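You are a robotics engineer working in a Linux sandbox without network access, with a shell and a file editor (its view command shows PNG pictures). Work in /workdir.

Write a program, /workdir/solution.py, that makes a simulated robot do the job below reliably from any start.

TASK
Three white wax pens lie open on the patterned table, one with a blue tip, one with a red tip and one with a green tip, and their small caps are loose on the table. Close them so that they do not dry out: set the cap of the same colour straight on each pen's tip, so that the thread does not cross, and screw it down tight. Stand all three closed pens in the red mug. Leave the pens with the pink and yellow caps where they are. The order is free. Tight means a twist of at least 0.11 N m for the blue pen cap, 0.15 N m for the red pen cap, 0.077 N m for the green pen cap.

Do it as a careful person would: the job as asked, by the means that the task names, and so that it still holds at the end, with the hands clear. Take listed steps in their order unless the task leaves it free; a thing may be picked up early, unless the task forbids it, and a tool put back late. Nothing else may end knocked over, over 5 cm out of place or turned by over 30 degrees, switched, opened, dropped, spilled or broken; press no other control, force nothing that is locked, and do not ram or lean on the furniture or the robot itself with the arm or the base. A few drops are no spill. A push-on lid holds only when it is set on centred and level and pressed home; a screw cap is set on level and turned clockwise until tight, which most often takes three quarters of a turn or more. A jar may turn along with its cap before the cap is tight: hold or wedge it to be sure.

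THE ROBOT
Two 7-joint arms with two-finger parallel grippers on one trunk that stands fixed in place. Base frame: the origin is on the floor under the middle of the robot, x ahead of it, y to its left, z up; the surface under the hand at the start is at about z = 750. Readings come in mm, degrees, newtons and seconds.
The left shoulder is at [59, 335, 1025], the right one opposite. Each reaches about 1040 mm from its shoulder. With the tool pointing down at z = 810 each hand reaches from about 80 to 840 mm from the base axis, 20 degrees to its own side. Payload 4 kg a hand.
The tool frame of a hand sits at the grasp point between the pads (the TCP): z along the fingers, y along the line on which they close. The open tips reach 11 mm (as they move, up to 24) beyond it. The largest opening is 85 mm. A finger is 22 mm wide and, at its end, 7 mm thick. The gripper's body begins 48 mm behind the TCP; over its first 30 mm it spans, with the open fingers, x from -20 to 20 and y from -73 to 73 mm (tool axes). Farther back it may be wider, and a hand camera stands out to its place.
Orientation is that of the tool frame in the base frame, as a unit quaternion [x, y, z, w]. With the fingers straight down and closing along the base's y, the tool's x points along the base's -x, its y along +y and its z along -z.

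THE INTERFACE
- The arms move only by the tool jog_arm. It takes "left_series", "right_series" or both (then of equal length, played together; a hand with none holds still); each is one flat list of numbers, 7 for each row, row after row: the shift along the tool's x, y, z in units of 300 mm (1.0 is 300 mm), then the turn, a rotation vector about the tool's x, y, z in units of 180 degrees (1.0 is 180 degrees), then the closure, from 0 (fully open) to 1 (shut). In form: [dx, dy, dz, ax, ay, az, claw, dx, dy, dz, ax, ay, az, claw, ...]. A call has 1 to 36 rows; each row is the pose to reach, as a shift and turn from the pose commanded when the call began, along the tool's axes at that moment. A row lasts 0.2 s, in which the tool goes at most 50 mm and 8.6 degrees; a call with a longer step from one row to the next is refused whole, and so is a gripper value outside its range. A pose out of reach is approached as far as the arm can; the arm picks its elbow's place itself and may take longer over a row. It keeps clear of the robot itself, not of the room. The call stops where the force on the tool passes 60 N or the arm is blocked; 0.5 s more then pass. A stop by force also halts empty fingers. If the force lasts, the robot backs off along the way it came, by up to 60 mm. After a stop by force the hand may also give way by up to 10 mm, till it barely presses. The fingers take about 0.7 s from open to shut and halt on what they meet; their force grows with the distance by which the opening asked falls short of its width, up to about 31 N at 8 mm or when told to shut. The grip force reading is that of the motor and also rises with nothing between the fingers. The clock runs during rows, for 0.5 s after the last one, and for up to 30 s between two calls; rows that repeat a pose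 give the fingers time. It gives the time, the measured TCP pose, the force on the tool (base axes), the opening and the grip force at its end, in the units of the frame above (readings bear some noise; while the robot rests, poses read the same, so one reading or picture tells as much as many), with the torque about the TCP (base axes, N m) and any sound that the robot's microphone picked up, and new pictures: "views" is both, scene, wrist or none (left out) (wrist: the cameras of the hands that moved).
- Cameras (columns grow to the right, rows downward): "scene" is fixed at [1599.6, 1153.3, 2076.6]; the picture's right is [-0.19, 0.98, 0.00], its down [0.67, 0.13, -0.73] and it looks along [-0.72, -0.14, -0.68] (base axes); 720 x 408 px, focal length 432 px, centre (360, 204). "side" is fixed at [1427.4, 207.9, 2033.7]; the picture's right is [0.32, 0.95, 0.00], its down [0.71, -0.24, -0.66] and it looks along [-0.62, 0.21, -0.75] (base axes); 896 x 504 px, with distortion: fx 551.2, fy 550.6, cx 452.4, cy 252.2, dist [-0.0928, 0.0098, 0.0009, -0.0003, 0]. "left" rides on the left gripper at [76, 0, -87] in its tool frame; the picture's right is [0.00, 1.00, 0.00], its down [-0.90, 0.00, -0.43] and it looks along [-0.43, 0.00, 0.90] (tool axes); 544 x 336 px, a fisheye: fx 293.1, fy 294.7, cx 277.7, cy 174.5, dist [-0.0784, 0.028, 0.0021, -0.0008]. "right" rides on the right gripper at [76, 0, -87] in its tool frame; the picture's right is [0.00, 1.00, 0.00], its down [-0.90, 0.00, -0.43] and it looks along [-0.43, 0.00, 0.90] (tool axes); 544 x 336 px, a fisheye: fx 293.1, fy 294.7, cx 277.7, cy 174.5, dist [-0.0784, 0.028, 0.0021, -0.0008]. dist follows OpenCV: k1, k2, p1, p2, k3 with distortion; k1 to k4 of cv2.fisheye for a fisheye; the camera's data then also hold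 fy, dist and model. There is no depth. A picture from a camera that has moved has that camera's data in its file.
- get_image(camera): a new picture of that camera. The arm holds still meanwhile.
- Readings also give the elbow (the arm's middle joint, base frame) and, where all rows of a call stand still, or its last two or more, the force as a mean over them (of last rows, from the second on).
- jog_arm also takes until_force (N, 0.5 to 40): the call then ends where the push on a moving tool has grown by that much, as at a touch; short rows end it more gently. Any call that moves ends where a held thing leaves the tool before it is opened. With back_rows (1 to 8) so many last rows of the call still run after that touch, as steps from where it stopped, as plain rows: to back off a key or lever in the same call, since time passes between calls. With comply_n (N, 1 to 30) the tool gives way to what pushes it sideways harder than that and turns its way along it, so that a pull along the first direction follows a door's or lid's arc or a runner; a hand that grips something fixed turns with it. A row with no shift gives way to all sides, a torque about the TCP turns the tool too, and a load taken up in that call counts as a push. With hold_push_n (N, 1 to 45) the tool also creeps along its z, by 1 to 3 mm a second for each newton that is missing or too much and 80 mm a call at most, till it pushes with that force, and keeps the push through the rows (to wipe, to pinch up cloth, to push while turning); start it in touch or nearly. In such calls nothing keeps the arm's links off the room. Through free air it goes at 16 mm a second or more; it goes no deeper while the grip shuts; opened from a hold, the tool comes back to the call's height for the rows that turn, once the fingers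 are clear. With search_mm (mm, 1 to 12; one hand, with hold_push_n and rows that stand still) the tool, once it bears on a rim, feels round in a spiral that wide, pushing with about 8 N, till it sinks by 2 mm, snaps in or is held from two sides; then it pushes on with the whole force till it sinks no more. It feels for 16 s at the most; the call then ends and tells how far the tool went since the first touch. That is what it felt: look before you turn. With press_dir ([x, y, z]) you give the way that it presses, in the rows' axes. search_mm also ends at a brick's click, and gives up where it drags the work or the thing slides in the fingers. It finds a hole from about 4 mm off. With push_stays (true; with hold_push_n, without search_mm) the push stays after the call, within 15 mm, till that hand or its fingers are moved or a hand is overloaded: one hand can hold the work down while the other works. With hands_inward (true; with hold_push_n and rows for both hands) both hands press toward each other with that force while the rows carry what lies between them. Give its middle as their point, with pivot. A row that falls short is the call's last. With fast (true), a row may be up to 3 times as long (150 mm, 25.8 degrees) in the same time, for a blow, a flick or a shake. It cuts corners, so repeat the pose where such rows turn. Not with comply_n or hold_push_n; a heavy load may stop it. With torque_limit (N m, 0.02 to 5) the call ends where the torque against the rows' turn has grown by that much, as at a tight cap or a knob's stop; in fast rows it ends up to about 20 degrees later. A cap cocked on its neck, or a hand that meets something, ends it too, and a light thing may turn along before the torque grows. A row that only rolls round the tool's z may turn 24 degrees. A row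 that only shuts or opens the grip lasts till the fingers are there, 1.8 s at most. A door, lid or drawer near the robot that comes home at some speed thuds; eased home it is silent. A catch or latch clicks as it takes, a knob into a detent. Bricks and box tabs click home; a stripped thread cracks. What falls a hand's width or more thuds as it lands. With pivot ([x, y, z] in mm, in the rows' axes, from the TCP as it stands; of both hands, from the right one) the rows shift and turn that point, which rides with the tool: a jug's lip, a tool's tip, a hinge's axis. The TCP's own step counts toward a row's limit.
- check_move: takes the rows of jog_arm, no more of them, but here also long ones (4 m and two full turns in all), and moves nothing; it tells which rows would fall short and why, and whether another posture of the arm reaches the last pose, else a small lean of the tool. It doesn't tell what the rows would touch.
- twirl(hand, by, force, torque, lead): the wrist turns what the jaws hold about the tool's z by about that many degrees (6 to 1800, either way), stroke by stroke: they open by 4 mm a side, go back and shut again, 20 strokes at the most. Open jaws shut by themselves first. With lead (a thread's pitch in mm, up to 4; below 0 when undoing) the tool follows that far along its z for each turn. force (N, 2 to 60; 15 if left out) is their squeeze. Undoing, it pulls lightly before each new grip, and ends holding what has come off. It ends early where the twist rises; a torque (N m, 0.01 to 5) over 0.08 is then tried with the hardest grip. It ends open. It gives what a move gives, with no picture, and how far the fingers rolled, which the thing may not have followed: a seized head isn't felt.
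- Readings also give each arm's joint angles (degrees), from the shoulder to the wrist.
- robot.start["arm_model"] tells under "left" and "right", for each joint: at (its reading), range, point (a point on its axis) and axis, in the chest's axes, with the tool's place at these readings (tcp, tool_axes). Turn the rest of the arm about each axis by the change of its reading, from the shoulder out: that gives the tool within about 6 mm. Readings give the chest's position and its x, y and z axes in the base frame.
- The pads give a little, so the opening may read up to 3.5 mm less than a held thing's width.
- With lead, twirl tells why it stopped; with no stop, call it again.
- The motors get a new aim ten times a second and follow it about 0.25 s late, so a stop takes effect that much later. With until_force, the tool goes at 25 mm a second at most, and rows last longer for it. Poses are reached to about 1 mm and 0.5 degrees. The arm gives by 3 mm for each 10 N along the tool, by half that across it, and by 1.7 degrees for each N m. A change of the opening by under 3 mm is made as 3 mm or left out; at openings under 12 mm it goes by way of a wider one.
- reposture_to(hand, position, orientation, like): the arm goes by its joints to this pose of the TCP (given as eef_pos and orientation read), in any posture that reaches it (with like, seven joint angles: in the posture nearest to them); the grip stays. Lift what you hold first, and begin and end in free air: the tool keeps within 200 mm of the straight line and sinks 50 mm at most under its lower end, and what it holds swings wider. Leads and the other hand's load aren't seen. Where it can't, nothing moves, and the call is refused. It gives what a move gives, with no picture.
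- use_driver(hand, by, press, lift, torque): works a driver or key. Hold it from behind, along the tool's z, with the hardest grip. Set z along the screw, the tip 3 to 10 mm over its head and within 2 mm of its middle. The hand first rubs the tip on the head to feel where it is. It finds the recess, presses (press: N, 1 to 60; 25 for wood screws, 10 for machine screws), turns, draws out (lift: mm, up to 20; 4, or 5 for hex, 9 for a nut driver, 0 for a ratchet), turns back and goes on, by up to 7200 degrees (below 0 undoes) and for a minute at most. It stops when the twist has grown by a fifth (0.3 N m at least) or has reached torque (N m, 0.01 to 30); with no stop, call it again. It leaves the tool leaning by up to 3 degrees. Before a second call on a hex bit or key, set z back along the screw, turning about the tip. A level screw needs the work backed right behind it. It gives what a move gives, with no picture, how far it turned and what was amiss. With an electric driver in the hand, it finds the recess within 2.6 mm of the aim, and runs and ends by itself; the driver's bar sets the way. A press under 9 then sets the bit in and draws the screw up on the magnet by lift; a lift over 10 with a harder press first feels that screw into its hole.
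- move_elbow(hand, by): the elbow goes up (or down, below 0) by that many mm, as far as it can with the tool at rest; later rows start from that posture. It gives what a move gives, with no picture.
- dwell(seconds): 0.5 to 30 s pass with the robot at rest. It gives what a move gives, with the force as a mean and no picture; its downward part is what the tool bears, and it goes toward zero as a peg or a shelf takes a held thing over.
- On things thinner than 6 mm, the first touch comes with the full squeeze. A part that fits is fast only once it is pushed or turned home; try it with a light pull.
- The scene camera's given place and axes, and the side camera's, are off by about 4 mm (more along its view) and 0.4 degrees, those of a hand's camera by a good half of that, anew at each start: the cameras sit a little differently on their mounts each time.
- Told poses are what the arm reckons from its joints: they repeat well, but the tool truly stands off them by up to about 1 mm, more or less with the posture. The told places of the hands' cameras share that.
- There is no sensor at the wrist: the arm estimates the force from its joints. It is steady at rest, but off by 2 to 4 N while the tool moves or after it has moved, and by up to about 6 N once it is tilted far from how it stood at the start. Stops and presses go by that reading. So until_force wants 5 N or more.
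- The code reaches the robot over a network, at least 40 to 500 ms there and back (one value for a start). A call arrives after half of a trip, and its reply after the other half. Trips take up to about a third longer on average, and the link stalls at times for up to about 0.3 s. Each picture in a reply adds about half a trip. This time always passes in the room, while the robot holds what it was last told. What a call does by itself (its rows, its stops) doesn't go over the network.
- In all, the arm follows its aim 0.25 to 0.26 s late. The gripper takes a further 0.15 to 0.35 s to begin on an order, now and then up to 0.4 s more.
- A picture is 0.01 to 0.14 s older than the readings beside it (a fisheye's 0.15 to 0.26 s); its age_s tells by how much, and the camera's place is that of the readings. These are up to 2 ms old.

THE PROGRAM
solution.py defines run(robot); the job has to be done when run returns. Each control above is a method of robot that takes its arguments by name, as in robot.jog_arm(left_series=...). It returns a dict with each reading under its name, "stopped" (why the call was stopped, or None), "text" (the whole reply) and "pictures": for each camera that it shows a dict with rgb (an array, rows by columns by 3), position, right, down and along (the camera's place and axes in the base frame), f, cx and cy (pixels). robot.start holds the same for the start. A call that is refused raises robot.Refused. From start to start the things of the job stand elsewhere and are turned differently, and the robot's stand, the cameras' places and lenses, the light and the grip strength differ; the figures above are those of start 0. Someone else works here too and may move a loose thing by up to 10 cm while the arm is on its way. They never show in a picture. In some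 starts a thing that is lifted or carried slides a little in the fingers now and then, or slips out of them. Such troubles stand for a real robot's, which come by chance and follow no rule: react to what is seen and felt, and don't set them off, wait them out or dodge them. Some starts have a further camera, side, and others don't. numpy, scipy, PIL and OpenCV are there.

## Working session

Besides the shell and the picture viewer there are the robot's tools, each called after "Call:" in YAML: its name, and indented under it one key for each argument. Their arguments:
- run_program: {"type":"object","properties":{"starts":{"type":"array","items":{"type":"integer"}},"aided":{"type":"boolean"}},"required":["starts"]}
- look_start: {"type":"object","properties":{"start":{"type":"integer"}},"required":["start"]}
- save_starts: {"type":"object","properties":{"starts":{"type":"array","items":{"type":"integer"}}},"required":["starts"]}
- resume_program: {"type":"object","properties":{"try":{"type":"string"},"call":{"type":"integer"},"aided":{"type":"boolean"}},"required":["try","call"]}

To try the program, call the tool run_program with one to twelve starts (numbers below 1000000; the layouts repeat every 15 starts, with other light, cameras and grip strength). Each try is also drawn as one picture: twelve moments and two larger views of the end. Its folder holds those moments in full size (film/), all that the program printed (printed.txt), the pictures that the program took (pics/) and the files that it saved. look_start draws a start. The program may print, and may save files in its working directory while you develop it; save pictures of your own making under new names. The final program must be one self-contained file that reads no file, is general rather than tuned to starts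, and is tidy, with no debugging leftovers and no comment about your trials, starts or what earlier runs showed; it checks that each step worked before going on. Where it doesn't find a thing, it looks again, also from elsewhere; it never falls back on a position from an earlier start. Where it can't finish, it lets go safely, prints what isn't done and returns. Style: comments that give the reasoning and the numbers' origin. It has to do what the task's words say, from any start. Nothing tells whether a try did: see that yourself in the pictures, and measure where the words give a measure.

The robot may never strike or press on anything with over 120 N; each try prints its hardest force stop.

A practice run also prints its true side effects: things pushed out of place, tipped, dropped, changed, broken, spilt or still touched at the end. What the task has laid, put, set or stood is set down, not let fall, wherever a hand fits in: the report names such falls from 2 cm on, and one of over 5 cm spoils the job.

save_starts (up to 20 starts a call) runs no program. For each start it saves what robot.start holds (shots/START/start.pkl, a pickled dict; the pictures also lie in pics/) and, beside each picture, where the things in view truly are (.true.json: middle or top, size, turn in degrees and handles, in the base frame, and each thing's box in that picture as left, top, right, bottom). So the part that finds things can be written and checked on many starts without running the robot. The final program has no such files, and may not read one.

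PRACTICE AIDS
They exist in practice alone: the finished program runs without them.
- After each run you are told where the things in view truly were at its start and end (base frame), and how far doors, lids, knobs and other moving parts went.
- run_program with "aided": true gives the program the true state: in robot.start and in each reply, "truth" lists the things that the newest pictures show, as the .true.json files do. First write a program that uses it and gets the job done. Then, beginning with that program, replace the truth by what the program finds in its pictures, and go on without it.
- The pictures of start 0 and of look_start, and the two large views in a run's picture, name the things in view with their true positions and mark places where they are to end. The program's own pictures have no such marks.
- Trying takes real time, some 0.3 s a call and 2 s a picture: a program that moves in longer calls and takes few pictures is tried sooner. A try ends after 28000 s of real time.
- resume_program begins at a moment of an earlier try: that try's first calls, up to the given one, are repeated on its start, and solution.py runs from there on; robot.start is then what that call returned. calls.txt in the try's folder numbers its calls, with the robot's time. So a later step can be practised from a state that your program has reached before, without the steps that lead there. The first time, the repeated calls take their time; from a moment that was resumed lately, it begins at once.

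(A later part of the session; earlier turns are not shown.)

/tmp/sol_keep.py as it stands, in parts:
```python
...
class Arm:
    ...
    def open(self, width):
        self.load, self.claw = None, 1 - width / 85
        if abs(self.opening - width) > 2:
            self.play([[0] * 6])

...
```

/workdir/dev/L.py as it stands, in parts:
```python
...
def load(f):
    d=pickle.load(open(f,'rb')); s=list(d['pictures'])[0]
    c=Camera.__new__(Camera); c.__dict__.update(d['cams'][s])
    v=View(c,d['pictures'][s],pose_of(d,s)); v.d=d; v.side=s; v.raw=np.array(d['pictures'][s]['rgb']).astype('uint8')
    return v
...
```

```bash
cd /workdir; cat src/c_job.py
```

```text
from b_arms import *  #DBG


# -------------------------------------------------------------------- planning

OPEN = 40.0             # opening for an approach: 9 mm to spare on each side
TIPS = 23.5             # shut on a pen, the fingers end this far beyond the TCP
TRAVEL = 945.0          # TCP height at which the tips pass 50 mm over pens in the mug
LOOKOUT = 1010.0        # the same for a hanging pen, less 25; also the height for searching
MIDDLE = np.array([480.0, 60.0, 880.0])     # where both arms work at ease
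BARREL_GRIP = 42.0      # from here the left camera sees the pen up to 20 mm past its tip
CAP_GRIP = 33.0         # tool z of a held cap's mouth: its last 10 mm stay in sight

# The hand as balls (x, y, z, radius) in the tool frame, from the robot's
# description: fingers at the approach opening, knuckles, body, wrist, camera.
HAND = np.array([(x, side * y, z, radius) for side in (1, -1) for x, y, z, radius in (
    (6, 23, 17, 6), (-6, 23, 17, 6), (0, 24, 0, 12), (0, 32, -25, 16), (0, 50, -60, 20), (0, 0, -65, 22),
    (0, 0, -110, 42), (0, 0, -170, 45), (0, 0, -240, 48), (0, 0, -310, 50), (78, 8, -96, 24))], float)


def down(azimuth, pitch=0.0, roll=0.0):
    """Fingers down with the tool's x at this azimuth, then leant toward it and across it."""
    return frame(heading(azimuth), -UP) @ turn([roll, 0, 0]) @ turn([0, pitch, 0])


def azimuth_of(vector):
    return np.degrees(np.arctan2(vector[1], vector[0]))


def posts(thing):
    """A thing as upright cylinders (x, y, top, radius)."""
    if thing.kind == 'mug':     # as tall as the pens that may stand in it
        return [(*thing.base[:2], TABLE + MUG_FLOOR + CLOSED_LENGTH, MUG_RADIUS)]
    length = CAP_LENGTH if thing.kind == 'cap' else CLOSED_LENGTH
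    return [(*(thing.at(along) + RADIUS * UP), RADIUS + 2) for along in np.linspace(RADIUS, length - RADIUS, 7)]


def room(balls, obstacles):
    """The narrowest gap between any of these balls and any of these posts."""
    if not obstacles:
        return np.inf
    obstacles = np.array(obstacles)
    beside = apart(balls[:, None], obstacles) - obstacles[:, 3]
    above = balls[:, None, 2] - obstacles[:, 2]
    return (np.hypot(np.maximum(beside, 0), np.maximum(above, 0)) - balls[:, 3:]).min()


def crowding(pose, obstacles):
    """A cost, to be weighed against degrees of lean, for coming near other things."""
    gap = room(np.column_stack([pose[0] + HAND[:, :3] @ pose[1].T, HAND[:, 3]]), obstacles)
    return 0.3 * max(0.0, 40 - gap) + 8 * max(0.0, 6 - gap)


def grasps(thing, pitches):
    """Ways to take a thing from the table across its axis, as (lean, tool pose)."""
    if thing.lying:
        # The camera goes to the side of a pen's tip or a cap's mouth.
        azimuths = [azimuth_of(-thing.axis if thing.kind == 'cap' else thing.axis)]
    else:
        azimuths = range(0, 360, 15)
    for azimuth, pitch, roll in itertools.product(azimuths, pitches, (0, 7, -7, 14, -14) if thing.lying else (0,)):
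        axes = down(azimuth, pitch, roll)
        if thing.kind == 'cap' and not thing.lying and not pitch:
            point, depth = thing.base, CAP_GRIP
        else:
            point = thing.at(CAP_LENGTH / 2 if thing.kind == 'cap' else BARREL_GRIP if thing.lying else 65)
            # As deep as leaves the tips' lowest corner 3 mm over the table while the thing lies.
            lean = abs(axes[2])
            depth = TIPS - (RADIUS - 3 - 8 * lean[0] - 18 * lean[1]) / lean[2]
            if depth > TIPS - 2.5:
                continue
        yield abs(pitch) + 2 * abs(roll), (point - depth * axes[:, 2], axes)


def backed_off(pose, height):
    """The pose drawn back along the fingers up to this height."""
    position, axes = pose
    return position + (height - position[2]) * axes[:, 2] / axes[2, 2], axes


# --------------------------------------------------------------------- the job

class Job(Rig):
    # The left hand holds a pen level-handed, its x up and its fingers to the right.
    LEVEL = frame(UP, heading(265))
    TUMBLE = 50     # a thing taken at this pitch is put down at 40 the other way: a quarter turn

    def __init__(self, robot):
        super().__init__(robot)
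        self.seen = {}          # by (colour, kind): the things known to be on the table
        self.mistakes = []      # things that a closer look did not bear out
        self.stage = dict.fromkeys(TIGHT, 'open')       # then 'capped', 'tight', 'in the mug'
        for arm in (self.left, self.right):
            self.take_in(View(arm.camera, robot.start['pictures'][arm.side], arm.pose))

    # Finding things

    def take_in(self, view):
        """Note what a view shows on the table, and return that by (colour, kind)."""
        found = {}
        held = [(arm.load.colour, arm.load.kind) for arm in (self.left, self.right) if arm.load]
        for colour, stage in self.stage.items():
            kinds = {'open': ['open pen', 'cap'], 'in the mug': []}.get(stage, ['closed pen'])
            things = things_in(view, colour, kinds + ['mug'] * (colour == 'red'))
            for thing in sorted(things, key=lambda thing: thing.kind != 'mug'):
                key = colour, thing.kind
                thing.match -= self.doubt(view, thing)
                if key in held or thing.match < (0.7 if thing.kind == 'mug' else 0.8):
                    continue
                if key not in found or thing.match > found[key].match:
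                    found[key] = thing
                    # Near its old place it is the same thing, perhaps moved; else the better match wins.
                    old = self.seen.get(key)
                    if not old or apart(old.base, thing.base) < 150 or thing.match > old.match:
                        self.seen[key] = thing
        return found

    def doubt(self, view, thing):
        """By how much a match counts less: in a flat view, after a mistake, or at the mug's handle."""
        doubt = 0.004 * max(0.0, angle(view.eye - thing.base, UP) - 35)
        doubt += 0.04 * sum(wrong.kind == thing.kind and apart(wrong.base, thing.base) < 30 for wrong in self.mistakes)
        mug = self.seen.get(('red', 'mug'))
        if mug and thing.colour == 'red' and thing.kind != 'mug':
            patch = view.pixels(thing.points(SHAPES[thing.kind][0]).mean(axis=0))
            doubt += 0.12 * (apart(view.on_level(patch, TABLE + 70), mug.base) < 80)
        return doubt

    def find(self, colour, kind):
        """A thing where it was last seen; else search the table from above, near places first."""
        key = colour, kind
        near = self.last_known.get(key, MIDDLE + [100, 0, 0])
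        spots = sorted(itertools.product((380, 520, 660), (0, 160, -160, 340, -340)), key=lambda spot: apart(spot, near))
        for count, (x, y) in enumerate(spots):
            if key in self.seen:
                break
            arm = self.left if not self.left.load and (y > 0 or y == 0 and kind.endswith('pen')) else self.right
            # Changing headings take the fingers, and the mug, out of the line of sight.
            azimuth = 180 + arm.sign * (15, 60)[count % 2]
            poses = [(np.array([x, y, LOOKOUT]), down(azimuth, -pitch)) for pitch in (0, 15)]
            pose = next((pose for pose in poses if arm.reaches(*pose)), None)
            if pose and not (self.left.load and y > 200):
                self.travel(arm, pose)
                self.take_in(arm.view())
        if key not in self.seen:
            raise Trouble(f'the {colour} {kind} is nowhere to be seen')
        return self.seen[key]

    def look_again(self, arm, thing):
        """The thing as the arm's camera shows it now: someone may have moved it."""
        key = thing.colour, thing.kind
        del self.seen[key]
        self.last_known[key] = thing.base
        if key not in self.take_in(arm.view()):
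            self.mistakes.append(thing)
            raise Trouble(f'the {thing.colour} {thing.kind} is not where it was seen')
        return self.seen[key]

    def obstacles(self, arm, but=None):
        other = self.other(arm)
        things = [post for thing in self.seen.values() if thing is not but for post in posts(thing)]
        return things + [(*other.pose[0][:2], 2000, 80)] * bool(other.load)

    # Getting about

    def other(self, arm):
        return self.right if arm is self.left else self.left

    def rest(self, arm, out=330.0):
        """Take an empty hand up and out to its own side, where it overlooks the near table."""
        position = np.array([390.0, arm.sign * out, LOOKOUT])
        if np.linalg.norm(arm.pose[0] - position) > 20:
            arm.rise(TRAVEL)
            arm.swing(position, down(180 + arm.sign * 10))

    def travel(self, arm, pose):
        """Swing to a pose above the things on the table, the other hand giving way first."""
        other = self.other(arm)
        wrist = pose[0] - Arm.WRIST * pose[1][:, 2]
        out = max(other.sign * pose[0][1], other.sign * wrist[1]) + 230     # two cameras' reach, and 30
        if other.sign * other.pose[0][1] < out - 10:
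            if other.load:
                other.line(other.pose[0] * [1, 0, 1] + [0, other.sign * min(out, 480), 0])
            else:
                self.rest(other, max(out, 330))
        arm.rise(min(TRAVEL, pose[0][2]))
        arm.swing(*pose)

    # Picking up and putting down

    def choose_grasp(self, arm, thing, pitches):
        obstacles = self.obstacles(arm, but=thing)
        options = [(lean + crowding(pose, obstacles) + 0.01 * angle(pose[1][:, 0], arm.pose[1][:, 0]), pose)
                   for lean, pose in grasps(thing, pitches)
                   if arm.reaches(*pose) and arm.reaches(*backed_off(pose, TRAVEL))]
        return min(options, key=lambda option: option[0])[1] if options else None

    def pick_up(self, thing, ways):
        """Take a thing from the table, looking at it again from high up and from close by.

        `ways` gives for a thing the (arm, pitches) to try, best first.  Returns the arm.
        """
        def choose():
            for arm, pitches in ways(thing):
                pose = self.choose_grasp(arm, thing, pitches)
                if pose:
                    return arm, pose
            raise Trouble(f'the {thing.colour} {thing.kind} is out of reach')

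        def on_the_way(arm, pose):
            position, axes = arm.pose
            return (np.linalg.norm(((pose[0] - position) @ axes)[:2]) < 30
                    and Rotation.from_matrix(axes.T @ pose[1]).magnitude() < np.radians(20))

        for _ in range(7):
            arm, pose = choose()
            if not on_the_way(arm, pose):
                self.travel(arm, backed_off(pose, TRAVEL))
            elif np.linalg.norm(pose[0] - arm.pose[0]) > 80:
                arm.open(OPEN)
                arm.line(pose[0] - 55 * pose[1][:, 2], pose[1])
            else:
                break
            thing = self.look_again(arm, thing)
        else:
            raise Trouble(f'the looks at the {thing.colour} {thing.kind} do not agree')
        arm.open(OPEN)
        arm.line(pose[0] - 35 * pose[1][:, 2], pose[1])
        if arm.line(*pose, step=5, until_force=10) and np.linalg.norm(pose[0] - arm.pose[0]) > 4:
            raise Trouble(f'the fingers met something above the {thing.colour} {thing.kind}')
        arm.grip(thing)
        del self.seen[thing.colour, thing.kind]
        arm.rise(max(MIDDLE[2], pose[0][2] + 60))
        return arm

    def check_load(self, arm):
        """See how the thing sits in the fingers now: it may have slid."""
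        thing = fit_held({arm.side: arm.view()}, {arm.side: (arm.pose, arm.load, HELD)})[0][arm.side]
        if thing.match > 0.7:
            arm.load = gripped(thing)
        return thing.match > 0.7

    def put_down(self, arm, standing):
        """Stand or lay the held thing on a free spot where both hands reach it."""
        thing = arm.load
        length = CAP_LENGTH if thing.kind == 'cap' else CLOSED_LENGTH
        # The pitch at which its axis is upright, or level.
        pitch = (np.degrees(np.arctan2(thing.axis[2], thing.axis[0])) + (180 if standing else 90)) % 180 - 90
        obstacles = self.obstacles(arm)
        options = []
        for x, y, azimuth in itertools.product(range(0, 121, 40), range(-160, 81, 40), range(0, 360, 30)):
            axes = down(azimuth, pitch)
            middle = np.array([MIDDLE[0] + x, MIDDLE[1] + y, TABLE + (length / 2 if standing else RADIUS)])
            pose = middle - axes @ thing.at(length / 2), axes
            if arm.reaches(*pose) and arm.reaches(pose[0] + 100 * UP, axes):
                placed = thing.out_of(pose)
                gap = room(np.array(posts(placed)) - [0, 0, RADIUS, 0], obstacles)
                # A lying cap is taken from the side of its top, which should thus face the shoulder.
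                askew = angle(placed.axis, arm.shoulder - middle)
                options.append((max(0.0, 50 - gap) + crowding(pose, obstacles) + 0.05 * askew
                                + 0.03 * apart(middle, arm.pose[0]), pose))
        if not options or abs(pitch) > 65:
            raise Trouble(f'there is no way to put the {thing.colour} {thing.kind} down')
        position, axes = min(options, key=lambda option: option[0])[1]
        arm.rise(TRAVEL)
        self.travel(arm, (position + 130 * UP, axes))
        arm.line(position + 20 * UP, axes)
        arm.line(position - 0.5 * UP, axes, step=4, until_force=7)
        self.seen[thing.colour, thing.kind] = replace(thing.out_of((position, axes)), match=0.0)
        arm.open(OPEN)
        arm.line(arm.pose[0] - 45 * axes[:, 2])
        arm.rise(TRAVEL)

    def fetch_pen(self, colour):
        """Bring the pen tip up in the left hand, or lay it where that can be done next."""
        def ways(pen):
            if not pen.lying:
                return [(self.left, [self.TUMBLE]), (self.right, [self.TUMBLE])]
            return [(self.left, range(0, 33, 4)), (self.left, range(-40, 51, 10)), (self.right, range(-40, 51, 10))]

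        arm = self.pick_up(self.find(colour, 'open pen' if self.stage[colour] == 'open' else 'closed pen'), ways)
        if arm is self.right or not self.well_held(arm):
            self.put_down(arm, standing=False)
            return
        cap = self.seen.get((colour, 'cap'))
        aside = np.clip(cap.base[1] + 230, MIDDLE[1], 480) if cap else MIDDLE[1]
        position = np.array([MIDDLE[0], aside, MIDDLE[2]])
        self.travel(arm, (position, down(azimuth_of(self.LEVEL[:, 2]))))
        arm.line(position, self.LEVEL)

    def fetch_cap(self, colour):
        """Take the cap from above, or put it down a step nearer to standing on its mouth."""
        def ways(cap):
            if cap.axis[2] > 0.5:
                return [(self.right, [0]), (self.right, [15, 30, 45])]
            return [(self.right, [self.TUMBLE])] + [(self.right, range(-40, 41, 10))] * int(cap.lying)

        arm = self.pick_up(self.find(colour, 'cap'), ways)
        if not self.well_held(arm):
            self.put_down(arm, standing=arm.load.axis[2] < -0.68)

    def well_held(self, arm):
        """Whether the load sits so that the other hand has room and both cameras see the neck."""
        thing = arm.load
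        if arm is self.left:
            lean = np.degrees(np.arctan2(thing.axis[2], thing.axis[0]))
            return -12 < lean < 40 and 20 < (np.array([0, 0, 15]) - thing.base) @ thing.axis < 62
        return angle(thing.axis, -UP) < 12 and abs(thing.base[0]) < 8 and TIPS + 4 < thing.base[2] < TIPS + 20

    # Closing a pen

    def sight(self, cap, freedom, arms):
        """The pen in the left hand and the cap at the right one, in the base frame."""
        pen = replace(self.left.load, kind='open pen')
        things, error = fit_held({arm.side: arm.view() for arm in arms},
                                 {'left': (self.left.pose, pen, HELD), 'right': (self.right.pose, cap, freedom)})
        if min(thing.match for thing in things.values()) < 0.6:
            raise Trouble(f'the {pen.colour} pen and its cap are not both in sight')
        for arm in (self.left, self.right):
            if arm.load:
                arm.load = replace(gripped(things[arm.side]), kind=arm.load.kind)
        position, axes = self.left.pose
        return things['left'].out_of((position + error, axes)), things['right'].out_of(self.right.pose)

    def over_pen(self, pen, mouth, cap, roll=0.0):
        """The right tool's pose that has the cap on the pen's axis, its mouth at this length.

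        With no roll, the two cameras look at the neck at right angles to each other.
        """
        axes = frame(self.LEVEL[:, 1], -pen.axis) @ turn([0, 0, roll]) @ frame([1, 0, 0], -cap.axis).T
        return pen.at(mouth) - axes @ cap.base, axes

    def set_cap_on(self, colour):
        """Lower the cap over the neck by sight, and start the thread with a quarter turn."""
        left, right = self.left, self.right
        for arm in (left, right):
            if not (self.check_load(arm) and self.well_held(arm)):
                self.put_down(right, standing=right.load.axis[2] < -0.68)
                if arm is left:
                    self.put_down(left, standing=False)
                return
        start = self.over_pen(left.load.out_of((MIDDLE, self.LEVEL)), PEN_LENGTH + 30, right.load)
        right.rise(start[0][2])
        right.swing(*start)
        if np.linalg.norm(left.pose[0] - MIDDLE) > 3:
            left.line(MIDDLE, self.LEVEL)
        pen = left.load.out_of(left.pose)

        # Stops: over the tip, over the neck, just on it, and down on the thread.
        # The arms give 0.45 mm per newton, so a cap that is caught on the neck at
        # the third stop bears only 5 N, too little to tip it in the fingers.
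        for mouth, play in ((PEN_LENGTH + 7, 4.0), (NECK_TOP + 3.5, 0.6), (NECK_TOP - 3, 1.5), (MOUTH_SEATED - 1, 1.5)):
            for attempt in range(5):
                if attempt >= 2 and mouth < NECK_TOP:
                    self.wiggle()
                right.line(*self.over_pen(pen, mouth, right.load), step=8 if mouth > NECK_TOP else 2)
                pen, cap = self.sight(right.load, HELD, (left, right))
                gap = cap.base - pen.at(mouth)
                high, off = gap @ pen.axis, np.linalg.norm(np.cross(gap, pen.axis))
                print(f'   mouth {mouth}: high {high:.2f} off {off:.2f} tilt {angle(cap.axis, pen.axis):.1f}')  #DBG
                if high < 2.0 and off < play and angle(cap.axis, pen.axis) < 3 + play:
                    break
            else:
                raise Trouble(f'the {colour} cap does not go straight on')

        # Clockwise from above, sinking with the thread.  A quarter turn is half of it.
        right.follow([self.over_pen(pen, MOUTH_SEATED - 1 - roll / 90, right.load, roll) for roll in np.linspace(3, 90, 13)])
        self.stage[colour] = 'capped'
        left.load = replace(left.load, kind='closed pen')
        right.open(OPEN)

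    def wiggle(self):
        """Move the right hand round a small spiral, so that a cap caught on the neck's edge drops over it."""
        self.right.play([[*min(count / 8, 1.0) * 1.8 * heading(45 * count) / 300, 0, 0, 0] for count in range(17)]
                        + [[0] * 6])

    def sight_closed(self):
        """Bring the open right hand round the cap; tell how far and how crooked the cap is from tight."""
        left, right = self.left, self.right
        centred = Thing('cap', left.load.colour, np.array([0, 0, CAP_GRIP]), -UP)
        # Rolled by a quarter turn, the fingers stand beside the cap for the left camera.
        pose = self.over_pen(left.load.out_of(left.pose), MOUTH_TIGHT, centred, 90)
        right.open(OPEN)
        if np.linalg.norm(right.pose[0] - pose[0]) > 8 or angle(right.pose[1][:, 0], pose[1][:, 0]) > 10:
            if np.linalg.norm(right.pose[0] - pose[0]) < 60:
                right.line(right.pose[0] - 60 * right.pose[1][:, 2])
            right.swing(pose[0] - 60 * pose[1][:, 2], pose[1])
            right.line(*pose, step=15)
        pen, cap = self.sight(centred, LOOSE, (left, right))
        right.line(*self.over_pen(pen, MOUTH_TIGHT, centred, 90))
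        print('   closed', (cap.base - pen.base) @ pen.axis, angle(cap.axis, pen.axis))  #DBG
        return pen, (cap.base - pen.base) @ pen.axis - MOUTH_TIGHT, angle(cap.axis, pen.axis)

    def tighten(self, colour):
        """Screw the cap down until the wrist feels the twist, and see that it sits straight and home."""
        self.sight_closed()
        # Well over the task's twist; if the pads slip before that, just over it.
        for margin in (1.6, 1.2):
            reply = self.call('twirl', hand='right', by=300, force=30, torque=margin * TIGHT[colour], lead=3)
            felt = 'torque' in (reply['stopped'] or '')
            if felt:
                break
        pen, high, crooked = self.sight_closed()
        if not felt or high > 1.2 or crooked > 6:
            raise Trouble(f'the {colour} cap is not tight: {high:.1f} mm high, {crooked:.0f} degrees crooked')
        self.stage[colour] = 'tight'
        # Across the left fingers, which thus set the pen straight between the right ones.
        self.right.line(*self.over_pen(pen, MOUTH_TIGHT, Thing('cap', colour, np.array([0, 0, CAP_GRIP]), -UP)))
        self.right.grip(replace(pen, kind='closed pen'))
        self.left.open(60)
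        position, axes = self.left.pose
        self.left.view(); self.right.view()  #DBG
        self.left.line(position - 140 * axes[:, 2])

    # Standing a pen in the mug

    def look_into_mug(self):
        """The mug, and by colour the places of the caps in it, seen slantwise so that its wall shows."""
        mug = self.find('red', 'mug')
        toward = heading(90) if mug.base[1] < -100 else heading(-90)
        position = np.append(mug.base[:2] + 135 * toward[:2], LOOKOUT)
        while not self.right.reaches(position, down(170)):
            position[0] -= 10
        self.right.rise(LOOKOUT)
        self.travel(self.right, (position, down(170)))
        del self.seen['red', 'mug']
        self.last_known['red', 'mug'] = mug.base
        view = self.right.view()
        mug = self.take_in(view).get(('red', 'mug'))
        if not mug:
            raise Trouble('the mug is not where it was seen')
        caps = {}
        for colour in TIGHT:
            pixels = np.argwhere(view.tints[colour] > 0.5)[:, ::-1]
            spots = view.on_level(pixels, TABLE + MUG_HEIGHT)
            inside = pixels[apart(spots, mug.base) < MUG_RADIUS - 5]
            if len(inside) > 100:       # a fifth of a cap
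                caps[colour] = view.on_level(inside.mean(axis=0), TABLE + MUG_HEIGHT + 10)
        print('   in mug', mug.base, {c: p - mug.base for c, p in caps.items()})  #DBG
        return mug, caps

    def stand_in_mug(self, colour):
        """Lower the pen on to the mug's floor, beside the others, and let go."""
        right = self.right
        mug, caps = self.look_into_mug()

        # Three pens stand 21 mm from the middle and 36 mm apart: 4 mm from the
        # wall, and with room for fingers that close along the wall.
        def misfit(azimuth):
            gaps = [apart(mug.base + 21 * heading(azimuth), cap) for cap in caps.values()]
            blocked = sum(angle(heading(azimuth), heading(tried)) < 40 for tried in self.blocked)
            return abs(min(gaps, default=0) - 37) + 50 * blocked + 0.001 * abs(azimuth - 150)

        azimuth = min(range(0, 360, 10), key=misfit)
        pen = right.load
        axes = down(azimuth % 180) @ frame([1, 0, 0], -pen.axis).T

        def pose(out, height):
            return mug.base + out * heading(azimuth) + height * UP - axes @ pen.base, axes

        right.line(*pose(14, MUG_FLOOR + CLOSED_LENGTH + 20))
        # It enters nearer the middle, where it has 11 mm to spare both ways.
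        touched = right.line(*pose(14, MUG_HEIGHT - 15), step=5, until_force=7)
        touched = touched or right.line(*pose(21, MUG_FLOOR - 1), step=5, until_force=7)
        view = right.view()
        opening = mug.points([(MUG_HEIGHT, MUG_RADIUS - 6)])
        print('   foot', pen.out_of(right.pose).base, touched, 'teal', view.mean(view.teal, opening))  #DBG
        if pen.out_of(right.pose).base[2] > TABLE + MUG_FLOOR + 12:
            self.blocked.append(azimuth)
            raise Trouble(f'the {colour} pen met something on its way into the mug')
        if view.mean(view.teal, opening) > 0.05:        # the cloth shows where its opening should be
            raise Trouble('the mug has moved')
        right.open(32)
        self.stage[colour], self.blocked = 'in the mug', []
        right.line(right.pose[0] + 30 * UP, step=10)
        right.rise(LOOKOUT)

    # The whole

    def step(self, colour):
        """Do the next thing for a pen, going by what the hands hold."""
        if self.right.load and self.stage[colour] == 'tight':
            self.stand_in_mug(colour)
        elif self.right.load and not self.left.load:
            self.put_down(self.right, standing=True)        # frees both hands to look for the pen
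        elif not self.left.load:
            self.fetch_pen(colour)
        elif self.stage[colour] != 'open':
            self.tighten(colour)
        elif not self.right.load:
            self.fetch_cap(colour)
        else:
            self.set_cap_on(colour)

    def back_off(self):
        """After a trouble: let things come to rest, and draw the hands apart."""
        self.call('dwell', seconds=1.0)
        for arm in (self.right, self.left):
            position, axes = arm.pose
            if not arm.load:
                arm.open(OPEN)
            if not (arm is self.left and (arm.load or axes[2, 2] > -0.3)) and position[2] < LOOKOUT - 20:
                arm.line(position - 50 * axes[:, 2], step=15)

    def finish(self, colour):
        troubled = False
        for _ in range(14):
            try:
                if troubled:
                    self.back_off()
                    troubled = False
                if self.stage[colour] == 'in the mug':
                    return
                self.step(colour)
            except Trouble as trouble:
                print(trouble)
                troubled = True

    def run(self):
        self.blocked = []
        for arm in (self.left, self.right):
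            self.rest(arm)
            self.take_in(arm.view())
        for colour in TIGHT:
            self.finish(colour)
        self.rest(self.left)
        self.look_into_mug()
        print(self.stage)


def run(robot):
    Job(robot).run()
```

```bash
cd /workdir; ls shots/0 shots/0/pics; python3 - <<'E'
import json,glob,numpy as np
for s in range(15):
    T={}
    for f in glob.glob(f'shots/{s}/pics/*.true.json'):
        d=json.load(open(f)); d=d['things'] if isinstance(d,dict) else d
        for t in d: T[t['name']+('' if 'centre' in t else '_top')]=t
    if s==0:
        for k,t in T.items(): print(k,{a:b for a,b in t.items() if a not in('name','box')})
    m=np.array(T['mug_top']['top']) if 'mug_top' in T else None
    print(s,m,'dR',np.hypot(m[0]-59,m[1]+335).round(),'dL',np.hypot(m[0]-59,m[1]-335).round(),{k:np.round(t.get('centre',t.get('top'))[:2]).astype(int).tolist() for k,t in T.items() if any(w in k for w in('candle','sponge','timer','glass','blue pen cap'))})
E
cat dev/L.py; cat dev/w7.py
```

```text
shots/0:
pics
start.pkl

shots/0/pics:
000_left.json
000_left.png
000_left.true.json
000_right.json
000_right.png
000_right.true.json
000_scene.json
000_scene.png
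000_scene.true.json
000_side.json
000_side.png
000_side.true.json
blue wax pen {'centre': [749.0, 63.0, 761.0], 'size': [22.0, 22.0, 111.0], 'yaw': 110.0, 'tilt': 90, 'foot_top_z': [748.0, 775.0]}
mug_top {'top': [388.0, -206.0, 757.0], 'size': [51.0, 51.0], 'yaw': -106.0}
drying block {'centre': [31.0, 2060.0, 823.0], 'size': [80.0, 80.0, 47.0], 'yaw': 151.0, 'tilt': 0, 'foot_top_z': [800.0, 847.0]}
red wax pen {'centre': [435.0, 230.0, 761.0], 'size': [22.0, 22.0, 111.0], 'yaw': -90.0, 'tilt': 90, 'foot_top_z': [747.0, 775.0]}
green wax pen {'centre': [435.0, 30.0, 761.0], 'size': [22.0, 22.0, 111.0], 'yaw': -90.0, 'tilt': 90, 'foot_top_z': [747.0, 775.0]}
mug {'centre': [383.0, -223.0, 797.0], 'size': [116.0, 78.0, 95.0], 'yaw': -106.0, 'tilt': 0, 'foot_top_z': [750.0, 845.0], 'handles': [[368.0, -275.0, 805.0]]}
sponge {'centre': [620.0, -320.0, 766.0], 'corners': [[659.0, -358.0, 753.0], [640.0, -270.0, 753.0], [581.0, -282.0, 753.0], [600.0, -370.0, 779.0]], 'top_z': 782.0}
green pen cap {'centre': [410.0, -70.0, 764.0], 'size': [22.0, 22.0, 28.0], 'yaw': -90.0, 'tilt': 0, 'foot_top_z': [750.0, 778.0]}
red pen cap {'centre': [410.0, 130.0, 764.0], 'size': [22.0, 22.0, 28.0], 'yaw': -90.0, 'tilt': 0, 'foot_top_z': [750.0, 778.0]}
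blue pen cap {'centre': [615.0, -90.0, 764.0], 'size': [22.0, 22.0, 28.0], 'yaw': -90.0, 'tilt': 0, 'foot_top_z': [750.0, 778.0]}
dial {'centre': [620.0, -450.0, 798.0], 'moves': 'turns', 'axis': [0.0, 0.0, -1.0], 'pivot': [620.0, -450.0, 789.0], 'now': 0.0, 'shut_open': [0.0, 355.0]}
plain candle {'centre': [729.0, 158.0, 761.0], 'size': [22.0, 22.0, 219.0], 'yaw': 101.0, 'tilt': 90, 'foot_top_z': [747.0, 775.0]}
kitchen timer {'centre': [620.0, -450.0, 767.0], 'size': [62.0, 62.0, 34.0], 'yaw': -90.0, 'tilt': 0, 'foot_top_z': [750.0, 784.0]}
stained paper towel {'centre': [728.0, 87.0, 750.0], 'corners': [[846.0, 75.0, 750.0], [688.0, 198.0, 750.0], [611.0, 99.0, 750.0], [769.0, -24.0, 750.0]], 'top_z': 750.0, 'own_corners': [[846.0, 75.0, 750.0], [688.0, 198.0, 750.0], [611.0, 99.0, 750.0], [769.0, -24.0, 750.0]], 'lies_open': 1.0}
pink wax pen {'centre': [660.0, 500.0, 761.0], 'size': [22.0, 22.0, 111.0], 'yaw': 84.0, 'tilt': 90, 'foot_top_z': [747.0, 775.0]}
gold palette {'centre': [831.0, 245.0, 756.0], 'size': [86.0, 84.0, 13.0], 'yaw': -90.0, 'tilt': 0, 'foot_top_z': [750.0, 763.0]}
0 [ 388. -206.  757.] dR 353.0 dL 633.0 {'sponge': [620, -320], 'blue pen cap': [615, -90], 'plain candle': [729, 158], 'kitchen timer': [620, -450]}
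1 [ 386. -154.  757.] dR 374.0 dL 588.0 {'blue pen cap': [615, -40], 'sponge': [620, -270], 'plain candle': [729, 208], 'kitchen timer': [620, -400]}
2 [ 556. -224.  757.] dR 509.0 dL 748.0 {'sponge': [620, -370], 'blue pen cap': [615, -140], 'kitchen timer': [620, -500], 'plain candle': [729, 108]}
3 [ 521. -390.  757.] dR 465.0 dL 860.0 {'sponge': [670, -320], 'blue pen cap': [665, -90], 'plain candle': [779, 158], 'kitchen timer': [670, -450]}
4 [ 496. -186.  757.] dR 462.0 dL 680.0 {'blue pen cap': [615, -140], 'sponge': [620, -370], 'plain candle': [729, 108], 'kitchen timer': [620, -500]}
5 [ 711. -251.  757.] dR 657.0 dL 877.0 {'sponge': [620, -370], 'kitchen timer': [620, -500], 'blue pen cap': [615, -140], 'plain candle': [729, 108]}
6 [ 594. -183.  757.] dR 556.0 dL 745.0 {'blue pen cap': [665, -90], 'sponge': [670, -320], 'plain candle': [779, 158]}
7 [ 476. -366.  757.] dR 418.0 dL 816.0 {'sponge': [670, -370], 'kitchen timer': [670, -500], 'blue pen cap': [665, -140], 'plain candle': [779, 108]}
8 [ 533. -347.  757.] dR 474.0 dL 831.0 {'plain candle': [779, 108], 'sponge': [670, -370], 'blue pen cap': [665, -140], 'kitchen timer': [670, -500]}
9 [ 396. -346.  757.] dR 337.0 dL 760.0 {'plain candle': [729, 158], 'sponge': [620, -320], 'blue pen cap': [615, -90], 'kitchen timer': [620, -450]}
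10 [ 377. -163.  757.] dR 362.0 dL 591.0 {'blue pen cap': [615, -90], 'sponge': [620, -320], 'plain candle': [729, 159]}
11 [ 336. -289.  757.] dR 281.0 dL 683.0 {'blue pen cap': [565, -90], 'sponge': [570, -320], 'plain candle': [679, 158]}
12 [ 385. -218.  757.] dR 346.0 dL 642.0 {'blue pen cap': [565, -90], 'sponge': [570, -320], 'plain candle': [679, 159], 'kitchen timer': [570, -450]}
13 [ 468. -259.  757.] dR 416.0 dL 721.0 {'blue pen cap': [665, -140], 'sponge': [670, -370], 'plain candle': [779, 109], 'kitchen timer': [670, -500]}
14 [ 670. -169.  757.] dR 633.0 dL 792.0 {'blue pen cap': [565, -90], 'sponge': [570, -320], 'plain candle': [679, 158], 'kitchen timer': [570, -450]}
import sys,pickle,numpy as np,cv2,glob,os
sys.path.insert(0,'/workdir/src')
from c_job import *
np.set_printoptions(precision=2,suppress=True,linewidth=200)
def pose_of(d,s): return np.array(d[s+'_eef_pos'],float),Rotation.from_quat(d[s+'_orientation']).as_matrix()
def load(f):
    d=pickle.load(open(f,'rb')); s=list(d['pictures'])[0]
    c=Camera.__new__(Camera); c.__dict__.update(d['cams'][s])
    v=View(c,d['pictures'][s],pose_of(d,s)); v.d=d; v.side=s; v.raw=np.array(d['pictures'][s]['rgb']).astype('uint8')
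    return v
def draw(v,things,sc=4,box=None,extra=()):
    im=cv2.resize(v.raw[:,:,::-1],None,fx=sc,fy=sc,interpolation=cv2.INTER_CUBIC)
    for t in things:
        for rings in SHAPES[t.kind]+([[(0,11),(80,11)]] if t.kind.endswith('pen') else []):
            cv2.polylines(im,[np.int32(((v.hull(t.points(rings))+.5)*sc-.5).round())],True,(0,255,255),1)
    for o in extra:
        for p in o: cv2.circle(im,tuple(np.int32(((p+.5)*sc-.5).round()).tolist()),1,(255,0,255),-1)
    if box is not None:
        x,y,r=[int(a*sc) for a in box]; im=cv2.copyMakeBorder(im,r,r,r,r,0)[max(y,0):max(y,0)+2*r,max(x,0):max(x,0)+2*r]
    return im
def mont(ims,cols,out='/workdir/v/a.png'):
    h=max(i.shape[0] for i in ims); w=max(i.shape[1] for i in ims)
    ims=[cv2.copyMakeBorder(i,0,h-i.shape[0],0,w-i.shape[1],0) for i in ims]
    while len(ims)%cols: ims.append(ims[0]*0)
    cv2.imwrite(out,np.vstack([np.hstack(ims[i:i+cols]) for i in range(0,len(ims),cols)]))
from L import *
ims=[]; cnt={}
for r,col in [('012_start4','red'),('012_start11','blue'),('012_start9','green'),('012_start12','red'),('012_start12','blue')]:
  for f in sorted(glob.glob(f'/workdir/runs/{r}/p*.pkl')):
    d=pickle.load(open(f,'rb'))
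    t=d['T'].get(col+' pen cap')
    if not t or t['centre'][2]>770 or 'right' not in d['pictures']: continue
    p,R=pose_of(d,'right'); c=np.array(t['centre'])
    if np.linalg.norm(((c-p)@R)[:2])>40: continue
    k=(r,col,t['tilt']); cnt[k]=cnt.get(k,0)+1
    if cnt[k]>(6 if t['tilt']==90 else 4): continue
    v=load(f); px=v.pixels(c); dist=np.linalg.norm(v.eye-c); rad=24*293/dist
    im=draw(v,[],8,(*px,rad)); im=cv2.resize(im,(220,220),interpolation=cv2.INTER_AREA)
    cv2.putText(im,f"{r[9:]}/{f[-7:-4]} t{t['tilt']} {dist:.0f}",(3,14),0,.5,(0,0,0),2); ims.append(im)
mont(ims,7)
```

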